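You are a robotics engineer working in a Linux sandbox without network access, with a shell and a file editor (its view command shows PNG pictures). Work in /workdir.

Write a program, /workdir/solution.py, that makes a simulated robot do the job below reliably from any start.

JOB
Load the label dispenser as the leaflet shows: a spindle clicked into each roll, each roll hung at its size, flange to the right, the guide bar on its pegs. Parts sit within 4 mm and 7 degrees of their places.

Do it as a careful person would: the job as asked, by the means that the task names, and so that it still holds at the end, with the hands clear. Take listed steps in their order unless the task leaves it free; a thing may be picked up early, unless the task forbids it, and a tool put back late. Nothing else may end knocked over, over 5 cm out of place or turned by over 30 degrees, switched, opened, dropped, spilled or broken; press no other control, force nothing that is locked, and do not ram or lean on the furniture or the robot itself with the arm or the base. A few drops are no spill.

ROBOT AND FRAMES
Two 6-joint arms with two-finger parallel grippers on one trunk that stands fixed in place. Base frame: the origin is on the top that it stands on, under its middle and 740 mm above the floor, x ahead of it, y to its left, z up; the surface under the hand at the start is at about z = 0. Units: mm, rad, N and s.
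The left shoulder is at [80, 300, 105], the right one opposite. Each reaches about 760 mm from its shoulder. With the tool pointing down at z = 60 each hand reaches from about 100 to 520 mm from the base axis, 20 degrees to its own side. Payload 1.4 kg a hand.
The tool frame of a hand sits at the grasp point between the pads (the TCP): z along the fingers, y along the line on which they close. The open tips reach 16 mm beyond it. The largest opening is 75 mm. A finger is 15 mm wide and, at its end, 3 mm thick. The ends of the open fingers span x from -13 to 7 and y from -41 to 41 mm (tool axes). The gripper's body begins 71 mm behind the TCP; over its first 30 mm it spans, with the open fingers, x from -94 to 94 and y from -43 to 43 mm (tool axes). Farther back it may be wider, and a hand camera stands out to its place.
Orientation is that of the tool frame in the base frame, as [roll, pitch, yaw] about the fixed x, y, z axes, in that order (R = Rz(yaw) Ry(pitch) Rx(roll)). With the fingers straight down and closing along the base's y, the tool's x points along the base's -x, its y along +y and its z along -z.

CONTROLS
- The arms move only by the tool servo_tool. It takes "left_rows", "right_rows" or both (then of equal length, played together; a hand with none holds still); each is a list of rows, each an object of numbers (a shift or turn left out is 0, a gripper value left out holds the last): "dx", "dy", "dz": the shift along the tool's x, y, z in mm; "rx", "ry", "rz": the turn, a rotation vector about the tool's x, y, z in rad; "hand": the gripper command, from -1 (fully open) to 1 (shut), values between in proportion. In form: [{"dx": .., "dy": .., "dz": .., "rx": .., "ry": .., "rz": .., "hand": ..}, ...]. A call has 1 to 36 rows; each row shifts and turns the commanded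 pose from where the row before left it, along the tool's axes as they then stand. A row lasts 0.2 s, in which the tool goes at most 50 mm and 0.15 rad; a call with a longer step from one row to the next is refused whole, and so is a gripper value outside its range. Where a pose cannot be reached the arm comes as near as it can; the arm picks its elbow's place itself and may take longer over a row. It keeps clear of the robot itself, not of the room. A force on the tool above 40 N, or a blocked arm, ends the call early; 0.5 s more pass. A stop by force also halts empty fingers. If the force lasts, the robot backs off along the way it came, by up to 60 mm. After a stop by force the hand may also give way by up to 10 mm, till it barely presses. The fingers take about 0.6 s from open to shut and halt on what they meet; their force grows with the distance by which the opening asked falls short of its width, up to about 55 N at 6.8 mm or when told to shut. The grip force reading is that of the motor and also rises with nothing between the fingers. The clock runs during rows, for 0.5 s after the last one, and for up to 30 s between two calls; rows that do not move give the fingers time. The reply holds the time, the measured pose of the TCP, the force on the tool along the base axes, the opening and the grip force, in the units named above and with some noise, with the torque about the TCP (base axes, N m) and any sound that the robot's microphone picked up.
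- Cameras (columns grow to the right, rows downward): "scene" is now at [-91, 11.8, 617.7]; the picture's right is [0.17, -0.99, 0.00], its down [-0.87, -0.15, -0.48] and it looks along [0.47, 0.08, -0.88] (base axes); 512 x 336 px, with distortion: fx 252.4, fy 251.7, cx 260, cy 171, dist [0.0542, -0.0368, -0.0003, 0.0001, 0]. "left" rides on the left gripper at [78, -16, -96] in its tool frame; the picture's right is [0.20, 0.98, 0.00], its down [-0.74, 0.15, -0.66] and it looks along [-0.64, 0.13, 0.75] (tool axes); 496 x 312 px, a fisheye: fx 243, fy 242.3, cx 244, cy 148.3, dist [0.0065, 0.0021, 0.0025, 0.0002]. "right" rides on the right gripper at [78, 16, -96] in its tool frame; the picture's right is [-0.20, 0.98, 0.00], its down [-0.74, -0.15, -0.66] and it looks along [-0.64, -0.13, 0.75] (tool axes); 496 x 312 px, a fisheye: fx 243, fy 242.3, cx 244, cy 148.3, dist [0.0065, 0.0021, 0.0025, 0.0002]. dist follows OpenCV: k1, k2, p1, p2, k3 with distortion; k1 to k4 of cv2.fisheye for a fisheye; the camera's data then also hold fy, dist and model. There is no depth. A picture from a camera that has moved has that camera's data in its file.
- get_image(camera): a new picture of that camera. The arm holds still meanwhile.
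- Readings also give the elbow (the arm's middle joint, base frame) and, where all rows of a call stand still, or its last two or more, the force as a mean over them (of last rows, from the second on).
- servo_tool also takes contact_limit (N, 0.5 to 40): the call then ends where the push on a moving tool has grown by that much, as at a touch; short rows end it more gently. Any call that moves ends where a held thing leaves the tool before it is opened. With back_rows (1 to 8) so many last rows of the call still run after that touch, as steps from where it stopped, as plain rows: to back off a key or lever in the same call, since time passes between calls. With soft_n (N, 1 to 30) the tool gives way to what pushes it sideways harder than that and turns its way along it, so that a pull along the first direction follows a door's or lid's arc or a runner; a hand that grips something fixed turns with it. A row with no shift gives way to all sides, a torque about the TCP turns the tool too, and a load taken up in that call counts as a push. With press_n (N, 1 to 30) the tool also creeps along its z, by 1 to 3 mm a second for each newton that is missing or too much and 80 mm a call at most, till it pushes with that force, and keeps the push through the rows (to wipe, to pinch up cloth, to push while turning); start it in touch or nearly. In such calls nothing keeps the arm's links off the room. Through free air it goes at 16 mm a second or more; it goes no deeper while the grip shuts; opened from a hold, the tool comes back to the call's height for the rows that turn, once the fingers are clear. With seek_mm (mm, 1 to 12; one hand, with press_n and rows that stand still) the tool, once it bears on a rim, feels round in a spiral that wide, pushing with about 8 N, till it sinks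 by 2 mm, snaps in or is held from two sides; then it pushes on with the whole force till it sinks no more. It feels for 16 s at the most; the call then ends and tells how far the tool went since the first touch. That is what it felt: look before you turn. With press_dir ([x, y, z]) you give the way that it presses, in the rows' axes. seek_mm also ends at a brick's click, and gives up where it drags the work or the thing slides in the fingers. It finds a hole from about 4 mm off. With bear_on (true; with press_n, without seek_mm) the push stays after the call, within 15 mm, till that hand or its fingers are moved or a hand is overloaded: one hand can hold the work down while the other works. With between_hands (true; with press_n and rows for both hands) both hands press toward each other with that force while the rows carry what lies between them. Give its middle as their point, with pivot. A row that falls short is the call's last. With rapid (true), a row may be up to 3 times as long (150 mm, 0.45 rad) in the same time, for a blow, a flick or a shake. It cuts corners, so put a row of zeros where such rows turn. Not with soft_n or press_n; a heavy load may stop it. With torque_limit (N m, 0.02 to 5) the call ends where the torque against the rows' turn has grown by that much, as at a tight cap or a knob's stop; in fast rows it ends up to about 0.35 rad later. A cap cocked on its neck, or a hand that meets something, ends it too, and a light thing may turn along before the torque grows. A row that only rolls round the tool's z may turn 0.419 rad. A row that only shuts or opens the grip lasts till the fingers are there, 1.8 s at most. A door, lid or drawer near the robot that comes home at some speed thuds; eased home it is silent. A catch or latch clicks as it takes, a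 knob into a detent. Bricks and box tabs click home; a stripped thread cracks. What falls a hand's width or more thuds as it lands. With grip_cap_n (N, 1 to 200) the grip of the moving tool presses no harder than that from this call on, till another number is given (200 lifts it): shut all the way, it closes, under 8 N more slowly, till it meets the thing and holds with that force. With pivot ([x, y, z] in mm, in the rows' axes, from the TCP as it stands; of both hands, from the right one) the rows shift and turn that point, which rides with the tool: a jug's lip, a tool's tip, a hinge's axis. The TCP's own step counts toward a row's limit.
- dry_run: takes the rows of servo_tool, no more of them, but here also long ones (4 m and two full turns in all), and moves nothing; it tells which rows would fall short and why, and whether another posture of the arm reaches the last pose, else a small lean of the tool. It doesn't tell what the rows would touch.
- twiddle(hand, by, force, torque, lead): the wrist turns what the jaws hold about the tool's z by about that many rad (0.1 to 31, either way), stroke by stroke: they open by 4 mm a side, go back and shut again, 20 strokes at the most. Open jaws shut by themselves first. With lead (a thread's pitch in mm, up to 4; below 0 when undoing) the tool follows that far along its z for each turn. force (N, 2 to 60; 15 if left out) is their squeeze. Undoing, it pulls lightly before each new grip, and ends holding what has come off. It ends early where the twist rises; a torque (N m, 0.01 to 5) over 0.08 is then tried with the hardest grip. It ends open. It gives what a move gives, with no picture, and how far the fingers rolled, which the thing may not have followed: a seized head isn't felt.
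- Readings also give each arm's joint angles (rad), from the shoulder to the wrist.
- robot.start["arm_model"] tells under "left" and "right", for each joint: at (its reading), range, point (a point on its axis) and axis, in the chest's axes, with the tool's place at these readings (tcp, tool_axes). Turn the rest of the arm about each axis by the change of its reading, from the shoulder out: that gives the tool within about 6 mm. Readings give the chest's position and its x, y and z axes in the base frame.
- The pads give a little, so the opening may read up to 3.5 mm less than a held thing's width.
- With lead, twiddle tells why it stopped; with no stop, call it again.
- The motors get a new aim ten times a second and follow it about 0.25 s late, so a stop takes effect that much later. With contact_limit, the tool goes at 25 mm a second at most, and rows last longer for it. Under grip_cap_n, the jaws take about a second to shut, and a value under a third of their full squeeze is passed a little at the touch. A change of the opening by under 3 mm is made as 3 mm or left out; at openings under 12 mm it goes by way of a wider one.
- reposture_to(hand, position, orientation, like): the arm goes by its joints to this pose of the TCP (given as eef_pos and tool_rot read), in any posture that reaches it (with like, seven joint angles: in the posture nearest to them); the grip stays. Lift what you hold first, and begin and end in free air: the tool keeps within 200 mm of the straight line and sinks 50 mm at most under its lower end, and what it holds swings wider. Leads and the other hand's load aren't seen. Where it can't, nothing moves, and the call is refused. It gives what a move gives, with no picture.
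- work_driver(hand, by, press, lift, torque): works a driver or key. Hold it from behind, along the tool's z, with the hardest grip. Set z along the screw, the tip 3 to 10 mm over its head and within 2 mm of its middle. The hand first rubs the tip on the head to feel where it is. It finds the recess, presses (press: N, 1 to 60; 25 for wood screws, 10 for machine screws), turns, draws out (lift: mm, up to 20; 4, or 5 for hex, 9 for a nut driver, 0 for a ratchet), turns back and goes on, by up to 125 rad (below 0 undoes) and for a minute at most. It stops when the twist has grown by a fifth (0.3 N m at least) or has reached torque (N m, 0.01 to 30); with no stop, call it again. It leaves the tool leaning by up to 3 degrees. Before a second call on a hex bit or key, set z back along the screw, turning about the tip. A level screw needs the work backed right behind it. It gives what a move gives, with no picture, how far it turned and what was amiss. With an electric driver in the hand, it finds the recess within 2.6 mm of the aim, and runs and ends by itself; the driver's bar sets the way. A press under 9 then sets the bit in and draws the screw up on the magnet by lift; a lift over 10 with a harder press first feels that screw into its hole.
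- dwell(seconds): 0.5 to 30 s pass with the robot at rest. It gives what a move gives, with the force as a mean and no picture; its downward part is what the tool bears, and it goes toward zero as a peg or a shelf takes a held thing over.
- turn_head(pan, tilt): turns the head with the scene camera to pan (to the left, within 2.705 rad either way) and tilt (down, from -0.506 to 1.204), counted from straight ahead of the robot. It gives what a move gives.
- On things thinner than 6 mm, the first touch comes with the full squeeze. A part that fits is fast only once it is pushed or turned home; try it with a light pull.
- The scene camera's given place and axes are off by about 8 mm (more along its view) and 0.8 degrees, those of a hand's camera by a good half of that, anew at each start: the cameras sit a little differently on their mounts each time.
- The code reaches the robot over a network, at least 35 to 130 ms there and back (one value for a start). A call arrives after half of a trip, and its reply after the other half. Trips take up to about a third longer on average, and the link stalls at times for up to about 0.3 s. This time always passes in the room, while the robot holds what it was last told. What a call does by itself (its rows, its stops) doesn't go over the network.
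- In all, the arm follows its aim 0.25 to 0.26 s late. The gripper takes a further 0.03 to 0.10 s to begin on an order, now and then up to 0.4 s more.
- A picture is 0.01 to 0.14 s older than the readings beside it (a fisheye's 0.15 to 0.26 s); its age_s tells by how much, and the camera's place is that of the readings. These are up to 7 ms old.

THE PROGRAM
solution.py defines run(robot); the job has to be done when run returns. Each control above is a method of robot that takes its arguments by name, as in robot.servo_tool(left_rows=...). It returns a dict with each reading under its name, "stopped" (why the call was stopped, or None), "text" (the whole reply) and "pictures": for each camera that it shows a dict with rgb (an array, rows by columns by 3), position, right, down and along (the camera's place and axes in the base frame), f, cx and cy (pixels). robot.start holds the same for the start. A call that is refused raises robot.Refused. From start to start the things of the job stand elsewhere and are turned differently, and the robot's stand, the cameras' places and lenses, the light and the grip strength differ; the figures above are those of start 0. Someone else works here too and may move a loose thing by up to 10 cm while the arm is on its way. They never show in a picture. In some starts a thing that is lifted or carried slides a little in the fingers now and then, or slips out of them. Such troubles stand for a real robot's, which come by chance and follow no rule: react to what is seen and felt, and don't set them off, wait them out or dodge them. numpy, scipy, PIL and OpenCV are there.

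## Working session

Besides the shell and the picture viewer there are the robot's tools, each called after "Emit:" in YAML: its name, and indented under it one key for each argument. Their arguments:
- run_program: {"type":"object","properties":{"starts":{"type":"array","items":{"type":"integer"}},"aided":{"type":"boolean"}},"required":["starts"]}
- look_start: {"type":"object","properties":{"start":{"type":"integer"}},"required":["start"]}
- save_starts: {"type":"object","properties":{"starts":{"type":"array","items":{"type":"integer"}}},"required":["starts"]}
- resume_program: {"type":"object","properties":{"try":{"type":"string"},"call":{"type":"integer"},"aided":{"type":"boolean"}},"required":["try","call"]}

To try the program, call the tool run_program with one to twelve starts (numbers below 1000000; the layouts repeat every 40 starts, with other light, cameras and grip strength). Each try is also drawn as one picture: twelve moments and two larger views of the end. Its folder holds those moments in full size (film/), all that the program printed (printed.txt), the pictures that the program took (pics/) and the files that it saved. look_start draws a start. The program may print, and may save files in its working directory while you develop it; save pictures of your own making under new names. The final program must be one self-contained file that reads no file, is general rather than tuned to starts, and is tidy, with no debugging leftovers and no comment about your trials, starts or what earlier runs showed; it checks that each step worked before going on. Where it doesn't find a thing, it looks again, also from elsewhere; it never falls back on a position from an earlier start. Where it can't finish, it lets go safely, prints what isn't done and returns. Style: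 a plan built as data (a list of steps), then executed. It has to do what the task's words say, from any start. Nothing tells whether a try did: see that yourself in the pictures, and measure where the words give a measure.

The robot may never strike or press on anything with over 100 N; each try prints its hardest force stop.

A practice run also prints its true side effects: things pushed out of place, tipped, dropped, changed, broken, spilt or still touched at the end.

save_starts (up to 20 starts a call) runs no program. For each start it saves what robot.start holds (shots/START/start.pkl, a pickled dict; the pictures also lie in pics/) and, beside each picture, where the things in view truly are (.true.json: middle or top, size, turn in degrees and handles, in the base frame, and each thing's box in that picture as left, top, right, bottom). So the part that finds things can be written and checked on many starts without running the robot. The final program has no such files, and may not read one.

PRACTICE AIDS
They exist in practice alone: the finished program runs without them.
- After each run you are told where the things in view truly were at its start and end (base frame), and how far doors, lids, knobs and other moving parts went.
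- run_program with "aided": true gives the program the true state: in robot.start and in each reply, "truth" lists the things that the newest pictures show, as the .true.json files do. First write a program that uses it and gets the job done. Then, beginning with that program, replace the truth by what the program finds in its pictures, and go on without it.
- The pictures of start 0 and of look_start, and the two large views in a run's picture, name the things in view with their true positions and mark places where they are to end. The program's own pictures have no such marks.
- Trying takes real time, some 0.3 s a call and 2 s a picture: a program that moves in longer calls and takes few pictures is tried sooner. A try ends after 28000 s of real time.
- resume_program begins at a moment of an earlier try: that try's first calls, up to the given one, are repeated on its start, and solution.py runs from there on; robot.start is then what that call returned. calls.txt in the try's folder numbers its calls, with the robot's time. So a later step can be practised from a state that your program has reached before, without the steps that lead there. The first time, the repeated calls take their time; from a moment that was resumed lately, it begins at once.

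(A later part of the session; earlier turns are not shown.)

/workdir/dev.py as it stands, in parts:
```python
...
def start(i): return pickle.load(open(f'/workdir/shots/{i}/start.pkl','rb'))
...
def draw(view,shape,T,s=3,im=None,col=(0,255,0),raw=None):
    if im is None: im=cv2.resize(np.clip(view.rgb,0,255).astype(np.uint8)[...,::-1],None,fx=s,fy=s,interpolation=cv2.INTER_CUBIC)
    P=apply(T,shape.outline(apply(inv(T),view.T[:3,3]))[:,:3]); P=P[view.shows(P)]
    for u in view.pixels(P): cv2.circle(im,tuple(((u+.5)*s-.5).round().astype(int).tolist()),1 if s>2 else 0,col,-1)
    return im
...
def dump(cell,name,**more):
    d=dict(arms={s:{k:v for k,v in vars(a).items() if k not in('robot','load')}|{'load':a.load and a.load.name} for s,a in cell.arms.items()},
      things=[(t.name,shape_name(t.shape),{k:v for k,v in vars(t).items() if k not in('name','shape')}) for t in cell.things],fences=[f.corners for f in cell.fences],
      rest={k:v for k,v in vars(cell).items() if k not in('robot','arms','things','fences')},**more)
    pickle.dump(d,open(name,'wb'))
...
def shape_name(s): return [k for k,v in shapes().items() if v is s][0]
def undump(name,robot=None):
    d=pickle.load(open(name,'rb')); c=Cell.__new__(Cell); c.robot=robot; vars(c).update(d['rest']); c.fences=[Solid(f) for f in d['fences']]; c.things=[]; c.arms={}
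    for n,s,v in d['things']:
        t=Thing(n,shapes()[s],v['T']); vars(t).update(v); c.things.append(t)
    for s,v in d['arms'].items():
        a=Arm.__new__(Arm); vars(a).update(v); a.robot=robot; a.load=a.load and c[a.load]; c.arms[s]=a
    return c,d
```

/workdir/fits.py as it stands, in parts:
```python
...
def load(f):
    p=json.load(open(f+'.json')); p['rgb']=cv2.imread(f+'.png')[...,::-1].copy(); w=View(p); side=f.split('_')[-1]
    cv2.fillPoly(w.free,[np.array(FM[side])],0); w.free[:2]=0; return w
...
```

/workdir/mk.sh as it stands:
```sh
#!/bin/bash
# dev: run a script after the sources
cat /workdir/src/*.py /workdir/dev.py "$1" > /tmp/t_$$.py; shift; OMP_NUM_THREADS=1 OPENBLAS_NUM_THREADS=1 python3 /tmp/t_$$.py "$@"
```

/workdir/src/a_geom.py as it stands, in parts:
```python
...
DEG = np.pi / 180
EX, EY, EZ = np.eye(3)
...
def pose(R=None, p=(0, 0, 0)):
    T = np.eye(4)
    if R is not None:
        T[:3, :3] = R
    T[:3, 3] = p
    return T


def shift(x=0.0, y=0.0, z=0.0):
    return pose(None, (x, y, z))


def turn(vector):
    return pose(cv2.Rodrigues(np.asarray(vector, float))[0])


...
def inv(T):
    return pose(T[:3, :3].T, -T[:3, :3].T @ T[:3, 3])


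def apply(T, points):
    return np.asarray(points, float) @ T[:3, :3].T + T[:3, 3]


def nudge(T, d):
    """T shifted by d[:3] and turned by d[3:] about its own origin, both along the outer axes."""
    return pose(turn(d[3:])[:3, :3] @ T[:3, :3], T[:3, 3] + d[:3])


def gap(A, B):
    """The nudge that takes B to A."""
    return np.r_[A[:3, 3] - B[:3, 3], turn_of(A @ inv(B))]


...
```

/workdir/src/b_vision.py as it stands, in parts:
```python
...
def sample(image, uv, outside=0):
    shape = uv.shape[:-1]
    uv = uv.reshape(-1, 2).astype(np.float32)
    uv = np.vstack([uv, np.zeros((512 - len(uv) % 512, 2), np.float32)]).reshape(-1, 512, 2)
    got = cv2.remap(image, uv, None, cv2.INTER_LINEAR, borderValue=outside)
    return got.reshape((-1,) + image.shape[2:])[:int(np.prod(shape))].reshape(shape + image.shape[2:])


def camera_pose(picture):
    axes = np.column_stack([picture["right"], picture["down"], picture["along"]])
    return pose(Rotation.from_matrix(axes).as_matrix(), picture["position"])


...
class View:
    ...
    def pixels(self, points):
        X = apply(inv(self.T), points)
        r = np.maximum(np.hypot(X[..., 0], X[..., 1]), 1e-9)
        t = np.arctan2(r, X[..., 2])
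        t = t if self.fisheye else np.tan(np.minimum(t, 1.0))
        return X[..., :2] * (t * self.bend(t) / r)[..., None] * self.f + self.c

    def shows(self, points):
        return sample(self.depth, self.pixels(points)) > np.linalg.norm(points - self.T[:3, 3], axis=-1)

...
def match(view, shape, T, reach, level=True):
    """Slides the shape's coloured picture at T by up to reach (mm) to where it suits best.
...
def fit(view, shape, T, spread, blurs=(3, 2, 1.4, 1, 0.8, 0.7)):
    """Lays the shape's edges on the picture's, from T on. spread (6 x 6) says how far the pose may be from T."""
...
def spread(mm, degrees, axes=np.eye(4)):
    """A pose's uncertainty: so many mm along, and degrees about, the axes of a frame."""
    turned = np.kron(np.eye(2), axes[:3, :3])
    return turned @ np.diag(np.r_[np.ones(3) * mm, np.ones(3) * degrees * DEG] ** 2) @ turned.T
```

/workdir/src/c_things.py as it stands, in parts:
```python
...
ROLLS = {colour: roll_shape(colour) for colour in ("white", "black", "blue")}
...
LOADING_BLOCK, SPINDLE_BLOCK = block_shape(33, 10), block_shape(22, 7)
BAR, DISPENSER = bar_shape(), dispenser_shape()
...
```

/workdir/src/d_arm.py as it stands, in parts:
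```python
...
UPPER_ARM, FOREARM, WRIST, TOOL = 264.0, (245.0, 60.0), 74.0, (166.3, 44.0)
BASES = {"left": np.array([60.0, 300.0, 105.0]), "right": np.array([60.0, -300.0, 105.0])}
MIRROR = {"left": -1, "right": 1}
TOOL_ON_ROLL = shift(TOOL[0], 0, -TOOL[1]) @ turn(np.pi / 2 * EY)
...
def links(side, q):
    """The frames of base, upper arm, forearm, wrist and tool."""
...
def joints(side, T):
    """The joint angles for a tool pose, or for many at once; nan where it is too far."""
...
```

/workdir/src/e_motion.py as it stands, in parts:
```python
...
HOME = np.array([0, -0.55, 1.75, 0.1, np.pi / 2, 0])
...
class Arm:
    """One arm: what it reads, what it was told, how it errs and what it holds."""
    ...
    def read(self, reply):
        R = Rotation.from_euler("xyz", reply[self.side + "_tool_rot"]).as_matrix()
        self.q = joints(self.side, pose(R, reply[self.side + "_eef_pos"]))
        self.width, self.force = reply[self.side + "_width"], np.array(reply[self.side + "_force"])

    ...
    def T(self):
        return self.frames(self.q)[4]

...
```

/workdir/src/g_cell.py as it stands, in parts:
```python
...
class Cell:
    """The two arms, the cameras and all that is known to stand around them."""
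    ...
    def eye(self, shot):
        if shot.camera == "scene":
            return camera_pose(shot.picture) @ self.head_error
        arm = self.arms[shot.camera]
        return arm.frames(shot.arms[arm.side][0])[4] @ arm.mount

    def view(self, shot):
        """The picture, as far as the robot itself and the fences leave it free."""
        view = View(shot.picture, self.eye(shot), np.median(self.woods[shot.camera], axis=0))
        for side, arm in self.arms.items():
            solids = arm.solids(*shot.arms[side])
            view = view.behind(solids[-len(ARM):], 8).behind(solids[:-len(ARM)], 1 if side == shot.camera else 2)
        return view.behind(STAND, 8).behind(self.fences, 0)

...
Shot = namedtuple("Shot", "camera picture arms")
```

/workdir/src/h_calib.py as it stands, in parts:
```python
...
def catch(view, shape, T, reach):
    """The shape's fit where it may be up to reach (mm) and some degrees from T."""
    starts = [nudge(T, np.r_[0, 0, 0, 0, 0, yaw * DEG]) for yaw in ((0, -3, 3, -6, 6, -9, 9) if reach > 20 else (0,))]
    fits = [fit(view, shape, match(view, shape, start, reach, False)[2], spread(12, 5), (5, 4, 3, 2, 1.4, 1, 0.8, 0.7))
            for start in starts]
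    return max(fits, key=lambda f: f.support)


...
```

View /workdir/v/a.png

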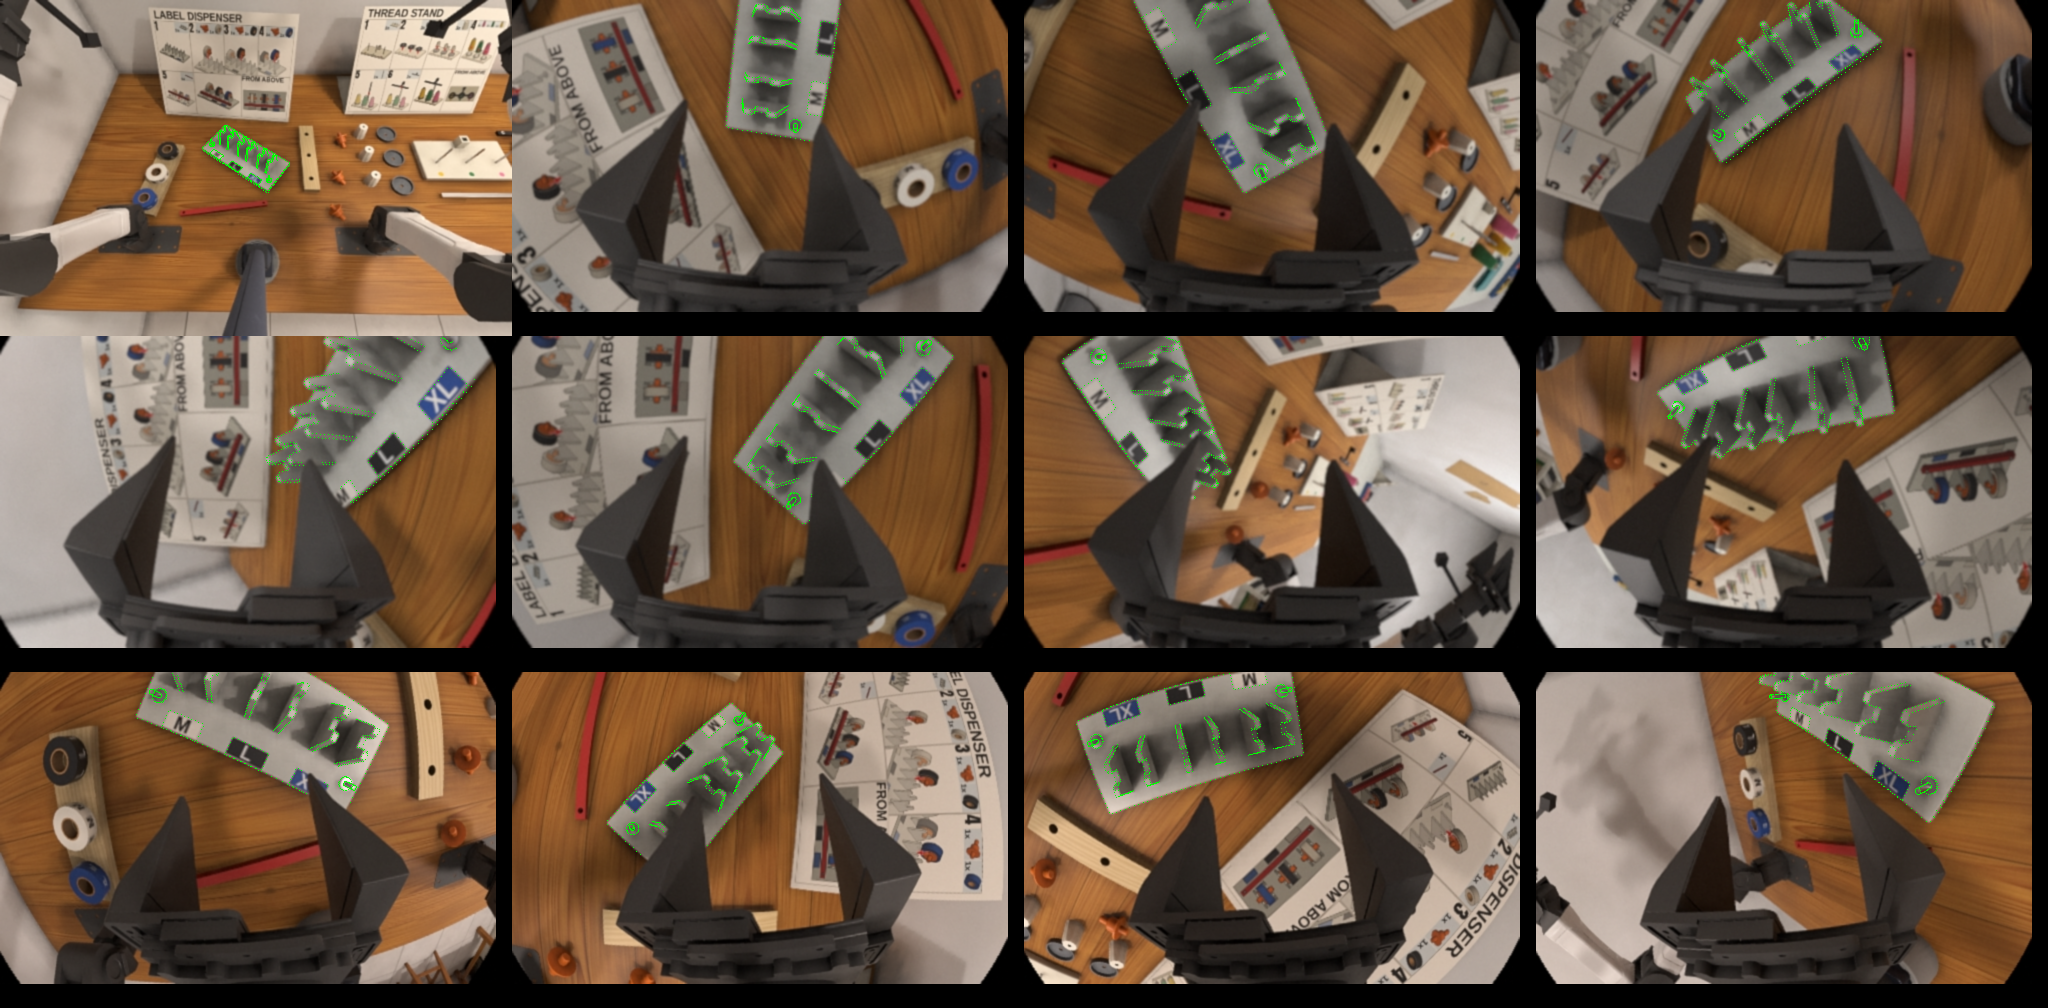

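```bash
cd /workdir && cat > x.py <<'E'
class R: pass
r=R(); M={s:[] for s in BASES}
for i in range(40):
    r.start=start(i)
    for s in BASES: M[s].append(gap(Arm(r,s).mount,np.eye(4)))
for s in BASES: print(s,np.mean(M[s],0).round(5).tolist(),np.std(M[s],0)*[1,1,1,57,57,57])
st=start(21); print({k:v for k,v in st['pictures']['left'].items() if k!='rgb'}); print(st['left_eef_pos'],st['left_tool_rot'],st['left_joint angles'],st.get('chest position'),[ (j['point'],j['axis']) for j in st['arm_model']['left']['joints'][:2]] if 'joints' in st['arm_model']['left'] else st['arm_model']['left'].keys())
nominal={s:nudge(np.eye(4),np.mean(M[s],0)) for s in BASES}
c,d=undump('runs/010_start21/cell.pkl'); shots=[Shot(*s) for s in d['shots']]
recs=[]
for sh in shots[1:]:
    w=c.view(sh); f=catch(w,DISPENSER,c['dispenser'].T,10)
    q=joints(sh.camera,camera_pose(sh.picture)@inv(nominal[sh.camera]))
    recs.append((sh.camera,q,inv(w.T)@f.T,np.linalg.cholesky(np.linalg.inv(np.linalg.inv(f.information)+spread(.3,.1))).T,sh.arms[sh.camera][0]))
pickle.dump((recs,nominal),open('recs21.pkl','wb'))
D=shift(312,43)@turn(-125*DEG*EZ)
def grav(side,q):
    def U(q):
        L=links(side,q); return 9.81e-3*(1.0*apply(L[1],(0,0,132))[2]+.9*apply(L[2],(120,0,40))[2]+.8*apply(L[3],(-30,0,20))[2]+.7*apply(L[4],(-44,0,-100))[2])
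    return np.array([(U(q+d)-U(q-d))/.002 for d in np.eye(6)*.001])
for side in BASES:
    dat=[(q,s,W,grav(side,q),np.sign(q-p)) for (cam,q,s,W,_),p in zip(recs,[HOME]+[x[1] for x in recs]) if cam==side]
    for name,use in (('off+mount',[0,1]),('+base',[0,1,4]),('+grav',[0,1,2]),('+back',[0,1,3]),('+scale',[0,1,5]),('+base+grav',[0,1,2,4])):
        def res(x):
            X=np.zeros((6,6)); X[use]=x.reshape(-1,6); out=[]
            for q,s,W,g,b in dat:
                B=pose(None,BASES[side]); T=nudge(B,X[4]*[1,1,1,DEG,DEG,0])@inv(B)@links(side,q+DEG*(X[0]-X[2]*g+X[3]*b+X[5]*(q-[.5,0,1.8,1,1.5,0])))[4]@nudge(nominal[side],X[1]*[1,1,1,DEG,DEG,DEG])
                out.append(W@gap(T@s,D))
            return np.r_[np.ravel(out),(X*[[.3]*6,[.2]*3+[2]*3,[1,1,1,.2,.2,1],[1]*6,[.05]*3+[1]*3,[1]*6]).ravel()]
        o=least_squares(res,np.zeros(6*len(use))); print(side,name,round(2*o.cost),' | '.join(str(v) for v in o.x.reshape(-1,6)))
E
./mk.sh x.py
```

```text
left [78.21283, -16.23514, -96.7579, -0.59968, -0.4882, 1.30348] [0.18 0.17 0.15 0.07 0.07 0.07]
right [78.23531, 16.24431, -96.27635, -0.51516, -0.63264, 1.68994] [0.44 0.38 0.24 0.07 0.08 0.06]
{'position': array([319.4, 280. , 224.8]), 'right': array([-0.2 ,  0.98, -0.01]), 'down': array([0.74, 0.16, 0.65]), 'along': array([ 0.64,  0.13, -0.76]), 'f': 243.0, 'cx': 244.0, 'cy': 148.3, 'fy': 242.3, 'dist': array([0.01, 0.  , 0.  , 0.  ]), 'model': 'fisheye', 'age_s': 0.198}
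[397.1, 295.4, 127.5] [-3.135, -0.005, -3.142] [0.009, 0.435, 0.0, 1.285, 1.426, 1.564, 0.009] [0.1, 0.1, 104.9] dict_keys(['at', 'range', 'point', 'axis', 'slides', 'tcp', 'tool_axes'])
left off+mount 940 [-1.41  0.19  1.27  1.93 -2.11  0.85] | [-4.1   0.1  -7.13 -0.24 -0.01 -0.01]
left +base 83 [-1.14  0.88  1.03  0.76 -2.63  1.45] | [-2.67  1.79 -1.94 -0.03 -0.15 -0.06] | [-6.24  9.48  1.05  0.47 -1.04  0.  ]
left +grav 288 [-1.43 -1.63  8.24  0.27 -2.23  0.83] | [-3.72  0.75 -8.53 -0.12 -0.09 -0.02] | [-0.    0.2  -1.03  0.95  0.63  0.  ]
left +back 759 [-1.59  0.03  1.54  1.72 -2.42  0.72] | [-4.43 -0.51 -7.57 -0.27 -0.02  0.01] | [-0.07  0.38  0.12  0.21 -0.15 -0.28]
left +scale 308 [-1.39 -0.32  2.96  0.38 -2.2   0.89] | [ -3.64   0.69 -10.21  -0.18  -0.16  -0.02] | [-0.01  1.13 -0.42  0.1   0.19 -0.03]
left +base+grav 67 [-1.18  0.34  0.07  0.99 -2.66  1.44] | [-2.63  1.65 -0.57 -0.09 -0.15 -0.06] | [-0.    0.06  0.12  0.42  0.85  0.  ] | [-6.12  9.33  0.22  0.45 -1.03  0.  ]
right off+mount 3190 [ 3.43 -0.93  1.58 -5.19  0.48  5.66] | [ -0.49  -6.15 -17.75  -1.11   0.04   0.26]
right +base 79 [ 0.32  0.19 -0.24 -5.66  0.21  2.96] | [ 2.76 -1.06 -9.88 -0.27  0.04  0.1 ] | [-31.94   1.86   2.14  -0.73  -0.34   0.  ]
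right +grav 1451 [ 3.82 -3.17 16.78 -6.8   1.14  5.77] | [ -0.66  -6.77 -17.13  -1.08   0.28   0.27] | [ 0.    0.19 -2.58  1.53  2.55  0.  ]
right +back 1475 [ 3.94 -1.44  2.55 -5.75  1.06  5.81] | [ -0.29  -6.53 -17.28  -1.14  -0.34   0.27] | [-0.05  0.69 -0.19  0.18  0.33 -0.31]
right +scale 1424 [ 3.02 -2.99  2.99 -5.53  0.93  5.79] | [  0.72  -5.97 -12.98  -1.14   0.26   0.26] | [ 1.64  1.93 -1.27 -1.87 -0.27 -0.33]
right +base+grav 59 [ 0.37 -0.11  1.91 -6.13  0.28  3.  ] | [ 2.18 -1.09 -7.33 -0.28  0.17  0.1 ] | [-0.    0.03 -0.29  0.69  2.09 -0.  ] | [-31.64   2.33   4.06  -0.35  -0.63   0.  ]
```

```bash
cd /workdir && cat > x.py <<'E'
for i in (0,1,2,21): print([ (p['f'],p['fy'],p['cx'],p['cy'],np.array(p['dist']).round(4).tolist()) for p in start(i)['pictures'].values()])
c,d=undump('runs/010_start21/cell.pkl'); shots=[Shot(*s) for s in d['shots']]
D=shift(312,43)@turn(-125*DEG*EZ)
L=[(BAR,shift(142,93,6)@turn(-82*DEG*EZ)),(SPINDLE_BLOCK,shift(310,-150,0)@turn(-90*DEG*EZ)@turn(90*DEG*EZ)),(LOADING_BLOCK,shift(238,288,0)@turn(-11*DEG*EZ)),(ROLLS['white'],shift(238,288,28))]
ims=[]
for sh in shots:
    w=c.view(sh); f=catch(w,DISPENSER,c['dispenser'].T,10); w.T=D@inv(f.T)@w.T; out=sh.camera[0]; im=None
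    for shape,T in L:
        if w.shows(apply(T,shape.corners)).mean()>.6:
            T1=match(w,shape,T,30)[2]; g=fit(w,shape,T1,spread((10,10,1),(.5,.5,5))); out+=f' {shape_name(shape)} {g.support:.2f} {(gap(g.T,T)*[1,1,1,57,57,57])[[0,1,2,5]].round(1)}'; im=draw(w,shape,T,1,im)
    print(out)
E
./mk.sh x.py
```

```text
[(252.4, 251.7, 260.0, 171.0, [0.0542, -0.0368, -0.0003, 0.0001, 0.0]), (243.0, 242.3, 244.0, 148.3, [0.0065, 0.0021, 0.0025, 0.0002]), (243.0, 242.3, 244.0, 148.3, [0.0065, 0.0021, 0.0025, 0.0002])]
[(233.1, 232.5, 260.0, 171.0, [0.0542, -0.0368, -0.0003, 0.0001, 0.0]), (243.0, 242.3, 244.0, 148.3, [0.0065, 0.0021, 0.0025, 0.0002]), (243.0, 242.3, 244.0, 148.3, [0.0065, 0.0021, 0.0025, 0.0002])]
[(262.2, 261.5, 260.0, 171.0, [0.0542, -0.0368, -0.0003, 0.0001, 0.0]), (243.0, 242.3, 244.0, 148.3, [0.0065, 0.0021, 0.0025, 0.0002]), (243.0, 242.3, 244.0, 148.3, [0.0065, 0.0021, 0.0025, 0.0002])]
[(242.0, 241.4, 260.0, 171.0, [0.0542, -0.0368, -0.0003, 0.0001, 0.0]), (243.0, 242.3, 244.0, 148.3, [0.0065, 0.0021, 0.0025, 0.0002]), (243.0, 242.3, 244.0, 148.3, [0.0065, 0.0021, 0.0025, 0.0002])]
s BAR 0.85 [-9.4  4.4 -0.3  0.1] SB 0.83 [-10.1   8.2  -0.3   0.7] LB 0.47 [-18.9   3.    0.1   4.3] white 0.81 [-12.2   3.5  -0.   -0. ]
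l white 0.74 [-12.5   5.2   0.2  -0. ]
l BAR 0.83 [-10.5   5.6  -1.3   0.3]
l
l
l BAR 0.85 [-10.7   5.   -0.7   0.4] LB 0.55 [-12.3   4.7   0.    0.8]
l SB 0.83 [-8.2  8.9 -0.1  0.6]
l SB 0.79 [-10.    9.8  -0.7   0.9]
r LB 0.52 [-11.9   5.4  -0.3   0.8] white 0.77 [-11.9   5.6  -0.1   0. ]
r
r
r BAR 0.80 [-9.3  0.4 -0.2 -0.1] LB 0.58 [-12.1   2.6  -0.9   1.1] white 0.78 [-12.    2.3  -0.6   0. ]
r
r white 0.78 [-12.    5.1  -0.5   0. ]
r SB 0.65 [-9.1  7.3 -0.3  0.1]
```

```bash
cd /workdir && cat > x.py <<'E'
recs,nominal=pickle.load(open('recs21.pkl','rb'))
D=shift(312,43)@turn(-125*DEG*EZ)@shift(0,12.5)
def fk(side,q,E):
    s=MIRROR[side]; N=[nudge(np.eye(4),e*[1,1,1,DEG,DEG,DEG]) for e in E]
    base=pose(None,BASES[side])@N[0]@turn(s*q[0]*EZ)
    upper=base@shift(20)@N[1]@turn(q[1]*EY)
    fore=upper@shift(0,0,UPPER_ARM)@N[2]@turn((q[2]-np.pi/2)*EY)
    wrist=fore@shift(FOREARM[0],0,FOREARM[1])@N[3]@turn(q[3]*EY)@shift(WRIST)
    return wrist@N[4]@turn(s*(np.pi/2-q[4])*EZ)@N[5]@turn(s*q[5]*EX)@TOOL_ON_ROLL
names=[f'{j}{a}' for j in range(6) for a in ('x','y','z','rx','ry','rz')]
for side in BASES:
    dat=[(q,s,W) for cam,q,s,W,_ in recs if cam==side]
    def solve(extra):
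        def res(x):
            E=np.zeros(36); E[extra]=x[12:]; out=[]
            for q,s,W in dat:
                out.append(W@gap(fk(side,q+DEG*x[:6],E.reshape(6,6))@nudge(nominal[side],x[6:12]*[1,1,1,DEG,DEG,DEG])@s,D))
            return np.r_[np.ravel(out),x[:12]*([.3]*6+[.2]*3+[2]*3),x[12:]*.05]
        o=least_squares(res,np.zeros(12+len(extra))); return round(2*o.cost),o.x
    print(side,*solve([]))
    R=sorted([(solve([k]),k) for k in range(36)],key=lambda r:r[0][0])
    for (c,x),k in R[:5]: print('  ',names[k],c,x)
E
./mk.sh x.py
```

```text
left 201 [-1.86  0.54  0.72  0.82 -2.53  0.53 -2.92  1.04 -1.77 -0.06 -0.03 -0.03]
   0ry 126 [-1.78  1.33  0.93  0.64 -2.61  0.81 -2.43  1.11 -1.73 -0.11 -0.2  -0.03 -1.18]
   0rx 147 [-1.97  0.    0.44  1.13 -2.83  0.72 -3.26  1.28 -1.64 -0.07  0.07 -0.03  0.91]
   5y 153 [-2.15  0.56  0.66  0.92 -2.24  0.23 -3.04  0.8  -1.79 -0.17 -0.01 -0.01 -3.6 ]
   2rx 173 [-1.86  0.59  0.57  0.99 -2.14  0.4  -3.07  1.04 -1.52  0.   -0.03 -0.02 -0.3 ]
   2rz 174 [-1.37  0.4   0.87  0.72 -2.36  0.53 -2.83  1.13 -1.63  0.02 -0.1  -0.03  0.44]
right 2401 [  1.85  -1.21   1.77  -5.2    0.19   4.33  -0.21  -3.64 -16.76  -0.72   0.02   0.17]
   0x 158 [ -0.59   0.25  -0.27  -5.34   0.15   2.03   2.75   0.67 -10.07  -0.07   0.02   0.04 -26.55]
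   1x 863 [  2.15   2.33  -1.93  -5.16   0.68   4.34   0.03  -3.6  -17.11  -0.77  -0.01   0.17 -17.52]
   3x 1041 [  2.01   1.     0.52  -6.14   0.44   4.3   -0.03  -3.14 -17.23  -0.71  -0.     0.16 -11.41]
   0y 1129 [  3.22   0.61  -0.34  -5.29   0.77   5.24   1.82  -5.56 -13.18  -1.02   0.04   0.24 -16.59]
   3z 1230 [  1.95   0.21 -12.45   7.59   0.35   4.31  -0.09  -3.33 -17.04  -0.72   0.     0.17 -56.76]
```

```bash
cd /workdir && cat > x.py <<'E'
for i in (0,21,5):
    st=start(i)
    for s in BASES: print(i,s,np.array(st['arm_model'][s]['point']).round(0).tolist(),st[s+'_joint angles'],st[s+'_eef_pos'])
c,d=undump('runs/010_start21/cell.pkl'); shots=[Shot(*s) for s in d['shots']]
D=shift(312,43)@turn(-125*DEG*EZ)@shift(0,12.5)
sh=shots[0]; w=c.view(sh); w.T=camera_pose(sh.picture)
G=np.moveaxis(np.mgrid[500:-100:-1.,500:-500:-1.,8:9][...,0],0,-1)
im=sample(w.rgb,w.pixels(G)).astype(np.uint8)[...,::-1].copy()
for x,y in ((60,300),(60,-300),(0,0),(18,196),(102,196),(18,-196),(102,-196)): cv2.drawMarker(im,(500-y,500-x),(0,255,0),0,14)
cv2.imwrite('v/a.png',im)
for sh in shots[8:]:
    print(sh.arms['right'][0])
E
./mk.sh x.py; tail -8 runs/010_start21/calls.txt
```

```text
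0 left [[60.0, 300.0, -41.0], [80.0, 300.0, 0.0], [80.0, 300.0, 0.0], [191.0, 299.0, 240.0], [442.0, 297.0, 256.0], [482.0, 297.0, 182.0], [442.0, 297.0, 146.0]] [0.009, 0.433, 0.0, 1.316, 1.396, 1.564, 0.009] [398.0, 295.7, 120.4]
0 right [[60.0, -300.0, -41.0], [80.0, -300.0, 0.0], [80.0, -300.0, 0.0], [194.0, -299.0, 238.0], [445.0, -297.0, 258.0], [484.0, -297.0, 184.0], [444.0, -297.0, 149.0]] [0.009, 0.445, 0.0, 1.285, 1.426, 1.562, 0.009] [397.6, -295.3, 124.1]
21 left [[60.0, 300.0, -41.0], [80.0, 300.0, 0.0], [80.0, 300.0, 0.0], [191.0, 299.0, 240.0], [442.0, 297.0, 262.0], [482.0, 296.0, 188.0], [442.0, 296.0, 153.0]] [0.009, 0.435, 0.0, 1.285, 1.426, 1.564, 0.009] [397.1, 295.4, 127.5]
21 right [[60.0, -300.0, -41.0], [80.0, -300.0, 0.0], [80.0, -300.0, 0.0], [196.0, -299.0, 237.0], [447.0, -297.0, 262.0], [485.0, -297.0, 188.0], [445.0, -297.0, 153.0]] [0.007, 0.456, 0.0, 1.255, 1.449, 1.562, 0.007] [398.7, -295.5, 128.1]
5 left [[60.0, 300.0, -41.0], [80.0, 300.0, 0.0], [80.0, 300.0, 0.0], [190.0, 299.0, 240.0], [442.0, 297.0, 249.0], [480.0, 297.0, 174.0], [440.0, 297.0, 140.0]] [0.007, 0.429, 0.0, 1.346, 1.386, 1.566, 0.009] [393.4, 296.2, 114.6]
5 right [[60.0, -300.0, -41.0], [80.0, -300.0, 0.0], [80.0, -300.0, 0.0], [192.0, -299.0, 239.0], [444.0, -297.0, 261.0], [482.0, -296.0, 187.0], [443.0, -296.0, 152.0]] [0.009, 0.44, 0.0, 1.285, 1.426, 1.564, 0.01] [397.6, -295.6, 125.8]
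[ 1.29  0.49  1.31  1.38  1.94 -1.95]
[ 0.44 -0.14  2.13  0.51  0.92  1.76]
[0.62 0.56 1.04 1.33 1.23 1.17]
[ 1.12 -0.39  2.57  0.06  1.64 -1.85]
[ 0.78 -0.4   2.63 -0.18  1.64  1.78]
[ 1.34  0.3   1.75  0.69  2.28 -1.15]
[1.02 0.02 1.79 0.82 1.67 1.69]
31 96.2 s servo_tool
32 98.0 s servo_tool
33 98.0 s get_image
34 106.0 s servo_tool
35 106.1 s get_image
36 113.9 s servo_tool
37 113.9 s get_image
38 119.0 s servo_tool
```

View /workdir/v/a.png

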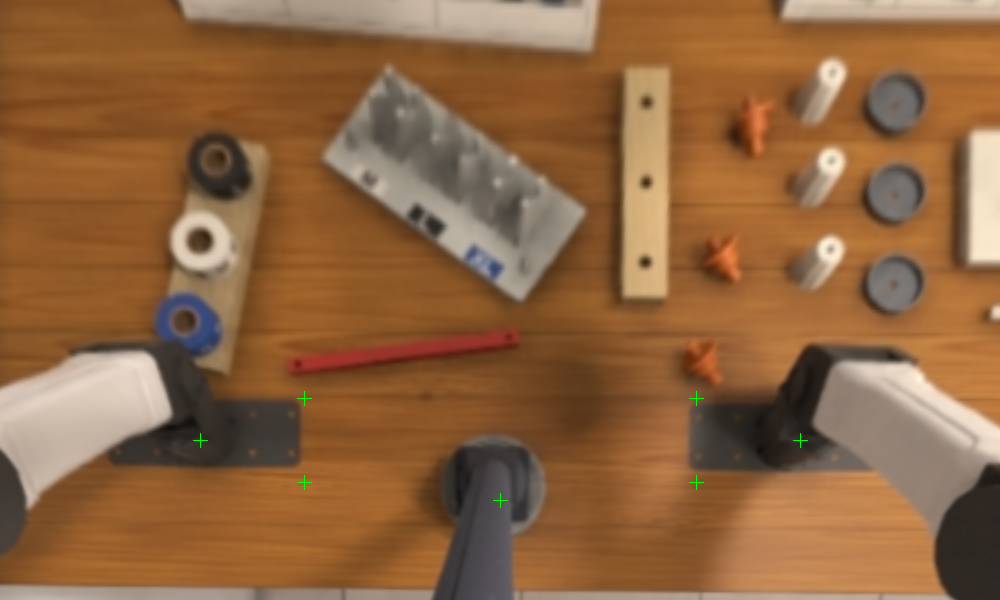

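```bash
cd /workdir && cat > x.py <<'E'
recs,nominal=pickle.load(open('recs21.pkl','rb'))
if not os.path.exists('recs0.pkl'):
    log=pickle.load(open('runs/005_start0/log.pkl','rb'))[:32]; D=shift(290,24)@turn(-86*DEG*EZ)@shift(0,12.5); r0=[]
    class R: pass
    r=R(); r.start=start(0); c=Cell(r)
    for l in log:
        s=l['side']; a=c.arms[s]; a.read(l['read']); w=c.view(Shot(s,l['pic'],{k:(a.q if k==s else HOME,75) for k in BASES})); f=catch(w,DISPENSER,D,60)
        if f.support>.55: r0.append((s,joints(s,camera_pose(l['pic'])@inv(nominal[s])),inv(w.T)@f.T,np.linalg.cholesky(np.linalg.inv(np.linalg.inv(f.information)+spread(.3,.1))).T,a.q))
    pickle.dump(r0,open('recs0.pkl','wb'))
Q0=np.array([.009,.44,1.3,1.41,1.564,.009])
for rs,D in ((recs,shift(312,43)@turn(-125*DEG*EZ)@shift(0,12.5)),(pickle.load(open('recs0.pkl','rb')),shift(290,24)@turn(-86*DEG*EZ)@shift(0,12.5))):
  for side in BASES:
    dat=[(q,s,W) for cam,q,s,W,_ in rs if cam==side]; print(side,len(dat))
    F=lambda q: links(side,q)[4]
    models={'plain':(0,lambda q,x:F(q+DEG*x[:6])),
      'shift':(3,lambda q,x:shift(*x[12:15])@F(q+DEG*x[:6])),
      'shift+tilt':(5,lambda q,x:nudge(pose(None,BASES[side]),np.r_[x[12:15],x[15:17]*DEG,0])@pose(None,-BASES[side])@F(q+DEG*x[:6])),
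      'two':(6,lambda q,x:pose(F(q+DEG*x[:6])[:3,:3],F(q+DEG*x[12:18])[:3,3])),
      'scaled':(1,lambda q,x:pose(F(q+DEG*x[:6])[:3,:3],F(q+DEG*x[:6]*x[12])[:3,3]))}
    for name,(n,m) in models.items():
        def res(x): return np.r_[np.ravel([W@gap(m(q,x)@nudge(nominal[side],x[6:12]*[1,1,1,DEG,DEG,DEG])@s,D) for q,s,W in dat]),x[:12]*([.3]*6+[.2]*3+[2]*3),x[12:]*.05]
        o=least_squares(res,np.zeros(12+n)+.01); x=o.x
        print(' ',name,round(2*o.cost),x[:6],x[6:9],x[12:],'err at start',m(Q0,x)[:3,3]-F(Q0)[:3,3])
E
./mk.sh x.py
```

```text
left 7
  plain 201 [-1.86  0.54  0.72  0.82 -2.53  0.53] [-2.92  1.04 -1.77] [] err at start [-5.94  3.1  -4.52]
  shift 179 [-1.43  0.57  1.38  0.34 -2.38  0.87] [-2.81  1.37 -1.99] [2.52 0.79 3.28] err at start [-4.03  1.56 -4.16]
  shift+tilt 81 [-1.14  0.9   1.02  0.76 -2.64  1.46] [-2.66  1.8  -1.95] [ 4.01  2.34  0.97  0.46 -1.07] err at start [-3.05  0.11 -0.46]
  two 101 [-1.37  0.68  0.68  0.68 -2.03  0.91] [-2.26 -4.93 -1.22] [-2.34 -0.33  1.7  -0.32 -3.78 -8.6 ] err at start [-4.96  9.24 -4.54]
  scaled 164 [-1.58  0.51  0.41  0.92 -2.31  0.74] [-3.11  1.68 -1.89] [1.31] err at start [-6.72  2.48 -4.11]
right 7
  plain 2401 [ 1.85 -1.21  1.77 -5.2   0.19  4.33] [ -0.21  -3.64 -16.76] [] err at start [14.38 14.27 -3.02]
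  shift 109 [ 0.08  0.57 -0.34 -5.56  0.31  2.56] [ 2.86 -0.38 -9.63] [-23.37  -4.34   1.52] err at start [ 1.59 -2.57 -3.87]
  shift+tilt 77 [ 0.32  0.16 -0.23 -5.66  0.21  2.97] [ 2.75 -1.07 -9.87] [-21.68  -5.31   2.19  -0.76  -0.33] err at start [ 3.1  -1.17  0.79]
  two 1907 [ 0.65 -1.73 -1.73 -1.73  0.46  2.91] [  1.29 -12.19 -18.23] [ 1.68 -0.64  0.97 -3.98 -1.29 16.25] err at start [13.75 26.5  -2.1 ]
  scaled 2401 [ 1.85 -1.21  1.76 -5.21  0.19  4.34] [ -0.2   -3.63 -16.8 ] [0.99] err at start [14.36 14.24 -3.03]
left 16
  plain 871 [-1.73  0.43  0.01  1.7  -0.46 -2.29] [-7.4  -1.73  6.24] [] err at start [-7.   10.52 -0.91]
  shift 227 [-0.07 -0.53  1.82  1.33 -0.25 -0.71] [-6.37 -1.05  2.19] [12.41 -0.54 -0.6 ] err at start [-0.38 -0.2  -2.88]
  shift+tilt 204 [ 0.21 -0.87  1.81  1.3  -0.43 -0.39] [-6.38 -0.59  2.8 ] [13.69  0.82  0.38  0.54 -0.07] err at start [ 0.88 -1.36  0.22]
  two 677 [-1.32  0.78  0.78  0.78 -0.23 -1.66] [ -1.19 -21.89   7.37] [ -1.9   -2.29   2.88  -1.57  -0.89 -31.07] err at start [ 0.21 31.42  0.54]
  scaled 863 [-1.93  0.23  0.31  1.62 -0.43 -2.5 ] [-7.33 -1.55  6.27] [0.86] err at start [-6.82 10.28 -0.82]
right 16
  plain 429 [-0.99  0.25  0.19  1.51  0.68 -0.01] [-0.56  0.43  0.65] [] err at start [-6.95 -7.75 -0.74]
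  shift 265 [-0.54 -0.2   2.27  0.11  0.61  0.45] [-0.48  0.59 -0.78] [4.79 1.26 5.27] err at start [-4.64 -3.35 -1.5 ]
  shift+tilt 180 [-0.05 -0.63  2.12  0.44  0.33  1.03] [ 0.05  0.09 -0.8 ] [ 7.99 -0.11  3.39 -0.62 -0.49] err at start [-2.41 -0.48  2.48]
  two 283 [-0.53  0.69  0.69  0.69  0.94  0.57] [ 1.52 10.63  1.34] [ -1.22  -1.06   1.78  -0.25  -0.03 -14.16] err at start [ -5.06 -17.83  -0.85]
  scaled 376 [-1.33 -0.33  1.06  1.26  0.86 -0.35] [-0.    0.26  1.17] [0.71] err at start [-6.68 -7.44 -0.63]
```

```bash
cd /workdir && python3 - <<'E'
s=open('x.py').read()
a=s.index("    models={"); b=s.index("    for name,(n,m)")
s=s[:a]+"""    Bs=pose(None,BASES[side]); N=lambda x,t: nudge(Bs,np.r_[x[12:15],t*DEG,0])@inv(Bs)
    def grav(q):
        def U(q):
            L=links(side,q); return 9.81e-3*(1.0*apply(L[1],(0,0,132))[2]+.9*apply(L[2],(120,0,40))[2]+.8*apply(L[3],(-30,0,20))[2]+.7*apply(L[4],(-44,0,-100))[2])
        return np.array([(U(q+d)-U(q-d))/.002 for d in np.eye(6)*.001])
    Gs={tuple(q):grav(q) for q in [d[0] for d in dat]+[Q0]}
    models={'after':(3,lambda q,x:N(x,np.zeros(2))@F(q+DEG*x[:6])),
      'before':(3,lambda q,x:F(joints(side,N(x,np.zeros(2))@F(q))+DEG*x[:6])),
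      'after+tilt':(5,lambda q,x:N(x,x[15:17])@F(q+DEG*x[:6])),
      'before+tilt':(5,lambda q,x:F(joints(side,N(x,x[15:17])@F(q))+DEG*x[:6])),
      'after+grav':(5,lambda q,x:N(x,np.zeros(2))@F(q+DEG*(x[:6]-(Gs[tuple(q)]-Gs[tuple(Q0)])*x[[15,15,15,16,16,16]]))),
      'after+tilt+grav':(7,lambda q,x:N(x,x[15:17])@F(q+DEG*(x[:6]-(Gs[tuple(q)]-Gs[tuple(Q0)])*x[[17,17,17,18,18,18]]))),
      'before+tilt+grav':(7,lambda q,x:F(joints(side,N(x,x[15:17])@F(q))+DEG*(x[:6]-(Gs[tuple(q)]-Gs[tuple(Q0)])*x[[17,17,17,18,18,18]])))}
"""+s[b:]
open('x.py','w').write(s)
E
./mk.sh x.py
```

```text
left 7
  after 179 [-1.43  0.57  1.38  0.34 -2.38  0.87] [-2.81  1.37 -1.99] [2.52 0.79 3.28] err at start [-4.03  1.56 -4.16]
  before 178 [-1.36  0.54  1.47  0.27 -2.34  0.91] [-2.77  1.43 -1.82] [2.72 1.16 3.69] err at start [-3.79  1.61 -4.01]
  after+tilt 81 [-1.14  0.9   1.02  0.76 -2.64  1.46] [-2.66  1.8  -1.95] [ 4.01  2.34  0.97  0.46 -1.07] err at start [-3.05  0.11 -0.46]
  before+tilt 79 [-1.14  0.84  1.16  0.69 -2.62  1.48] [-2.65  1.78 -1.95] [ 4.25  2.31  1.38  0.45 -1.05] err at start [-2.98  0.17 -0.45]
  after+grav 160 [-1.43  0.51  0.94  0.83 -2.38  0.9 ] [-2.86  1.19 -1.64] [3.31 0.28 0.69 0.08 0.4 ] err at start [-3.55  0.98 -4.42]
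  after+tilt+grav 67 [-1.16  0.7   0.67  1.05 -2.65  1.47] [-2.69  1.71 -0.97] [ 4.21  2.29 -0.08  0.57 -0.92  0.05  0.43] err at start [-2.67  0.06  0.22]
  before+tilt+grav 64 [-1.16  0.61  0.87  0.83 -2.63  1.49] [-2.64  1.74 -0.54] [ 4.06  2.54  1.23  0.59 -0.88  0.04  0.48] err at start [-2.64  0.39  0.75]
right 7
  after 109 [ 0.08  0.57 -0.34 -5.56  0.31  2.56] [ 2.86 -0.38 -9.63] [-23.37  -4.34   1.52] err at start [ 1.59 -2.57 -3.87]
  before 108 [ 0.1   0.43 -0.15 -5.59  0.54  2.46] [ 2.82 -0.54 -9.2 ] [-22.67  -4.25   2.19] err at start [ 1.67 -3.37 -2.98]
  after+tilt 77 [ 0.32  0.16 -0.23 -5.66  0.21  2.97] [ 2.75 -1.07 -9.87] [-21.68  -5.31   2.19  -0.76  -0.33] err at start [ 3.1  -1.17  0.79]
  before+tilt 76 [ 0.4   0.36 -0.09 -5.68  0.43  2.85] [ 2.76 -1.2  -9.54] [-20.89  -5.28   2.34  -0.5   -0.53] err at start [ 3.45 -1.82  0.6 ]
  after+grav 103 [ 0.07  0.5  -0.58 -5.45  0.32  2.56] [ 2.76 -0.23 -8.45] [-23.84  -4.77   1.18   0.02   0.4 ] err at start [ 1.61 -3.04 -2.77]
  after+tilt+grav 70 [ 0.32  0.11 -0.49 -5.56  0.22  2.97] [ 2.66 -0.92 -8.63] [-22.2   -5.86   1.95  -0.76  -0.33   0.02   0.4 ] err at start [ 3.15 -1.73  1.92]
  before+tilt+grav 73 [ 0.4   0.33 -0.28 -5.54  0.44  2.85] [ 2.66 -1.07 -8.88] [-21.    -5.34   1.65  -0.45  -0.55   0.03   0.29] err at start [ 3.49 -1.91  1.03]
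left 16
  after 227 [-0.07 -0.53  1.82  1.33 -0.25 -0.71] [-6.37 -1.05  2.19] [12.41 -0.54 -0.6 ] err at start [-0.38 -0.2  -2.88]
  before 218 [-0.03 -0.54  1.91  1.26 -0.14 -0.69] [-6.35 -0.98  2.7 ] [12.6  -0.37  0.21] err at start [-0.03  0.06 -2.27]
  after+tilt 204 [ 0.21 -0.87  1.81  1.3  -0.43 -0.39] [-6.38 -0.59  2.8 ] [13.69  0.82  0.38  0.54 -0.07] err at start [ 0.88 -1.36  0.22]
  before+tilt 202 [ 0.18 -0.76  1.93  1.2  -0.29 -0.43] [-6.35 -0.59  3.22] [13.55  0.79  1.14  0.42 -0.08] err at start [ 1.   -0.76  0.24]
  after+grav 162 [-0.15 -0.4   1.03  1.83 -0.27 -0.77] [-6.33 -1.05  5.37] [11.71 -0.19 -0.6   0.06  1.08] err at start [-0.03  0.56 -0.39]
  after+tilt+grav 143 [ 0.08 -0.79  1.09  1.8  -0.42 -0.52] [-6.33 -0.64  5.68] [12.9   0.75  0.12  0.52 -0.02  0.07  1.03] err at start [ 0.91 -0.62  2.23]
  before+tilt+grav 139 [ 0.06 -0.73  1.18  1.76 -0.31 -0.55] [-6.3  -0.65  6.07] [12.96  0.6   0.57  0.42 -0.04  0.07  1.06] err at start [ 0.95 -0.21  2.34]
right 16
  after 265 [-0.54 -0.2   2.27  0.11  0.61  0.45] [-0.48  0.59 -0.78] [4.79 1.26 5.27] err at start [-4.64 -3.35 -1.5 ]
  before 262 [-0.47 -0.24  2.16  0.25  0.64  0.52] [-0.49  0.61 -0.63] [5.13 0.94 4.76] err at start [-4.15 -3.34 -1.3 ]
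  after+tilt 180 [-0.05 -0.63  2.12  0.44  0.33  1.03] [ 0.05  0.09 -0.8 ] [ 7.99 -0.11  3.39 -0.62 -0.49] err at start [-2.41 -0.48  2.48]
  before+tilt 178 [-0.05 -0.64  1.97  0.6   0.37  1.05] [ 0.08  0.09 -0.68] [ 8.05 -0.2   2.7  -0.61 -0.49] err at start [-2.23 -0.67  2.62]
  after+grav 243 [-0.53 -0.52  1.59  1.11  0.61  0.46] [-0.6   0.69 -0.77] [5.92 2.53 0.2  0.1  0.51] err at start [-4.99 -2.   -1.55]
  after+tilt+grav 150 [-0.01 -0.74  1.19  1.58  0.3   1.08] [-0.03  0.19 -0.29] [ 9.17  0.72 -1.97 -0.53 -0.61  0.1   0.68] err at start [-2.44  0.7   2.7 ]
  before+tilt+grav 149 [-0.02 -0.77  1.21  1.58  0.34  1.09] [-0.01  0.19 -0.23] [ 9.21  0.76 -1.99 -0.53 -0.59  0.1   0.64] err at start [-2.39  0.51  2.79]
```

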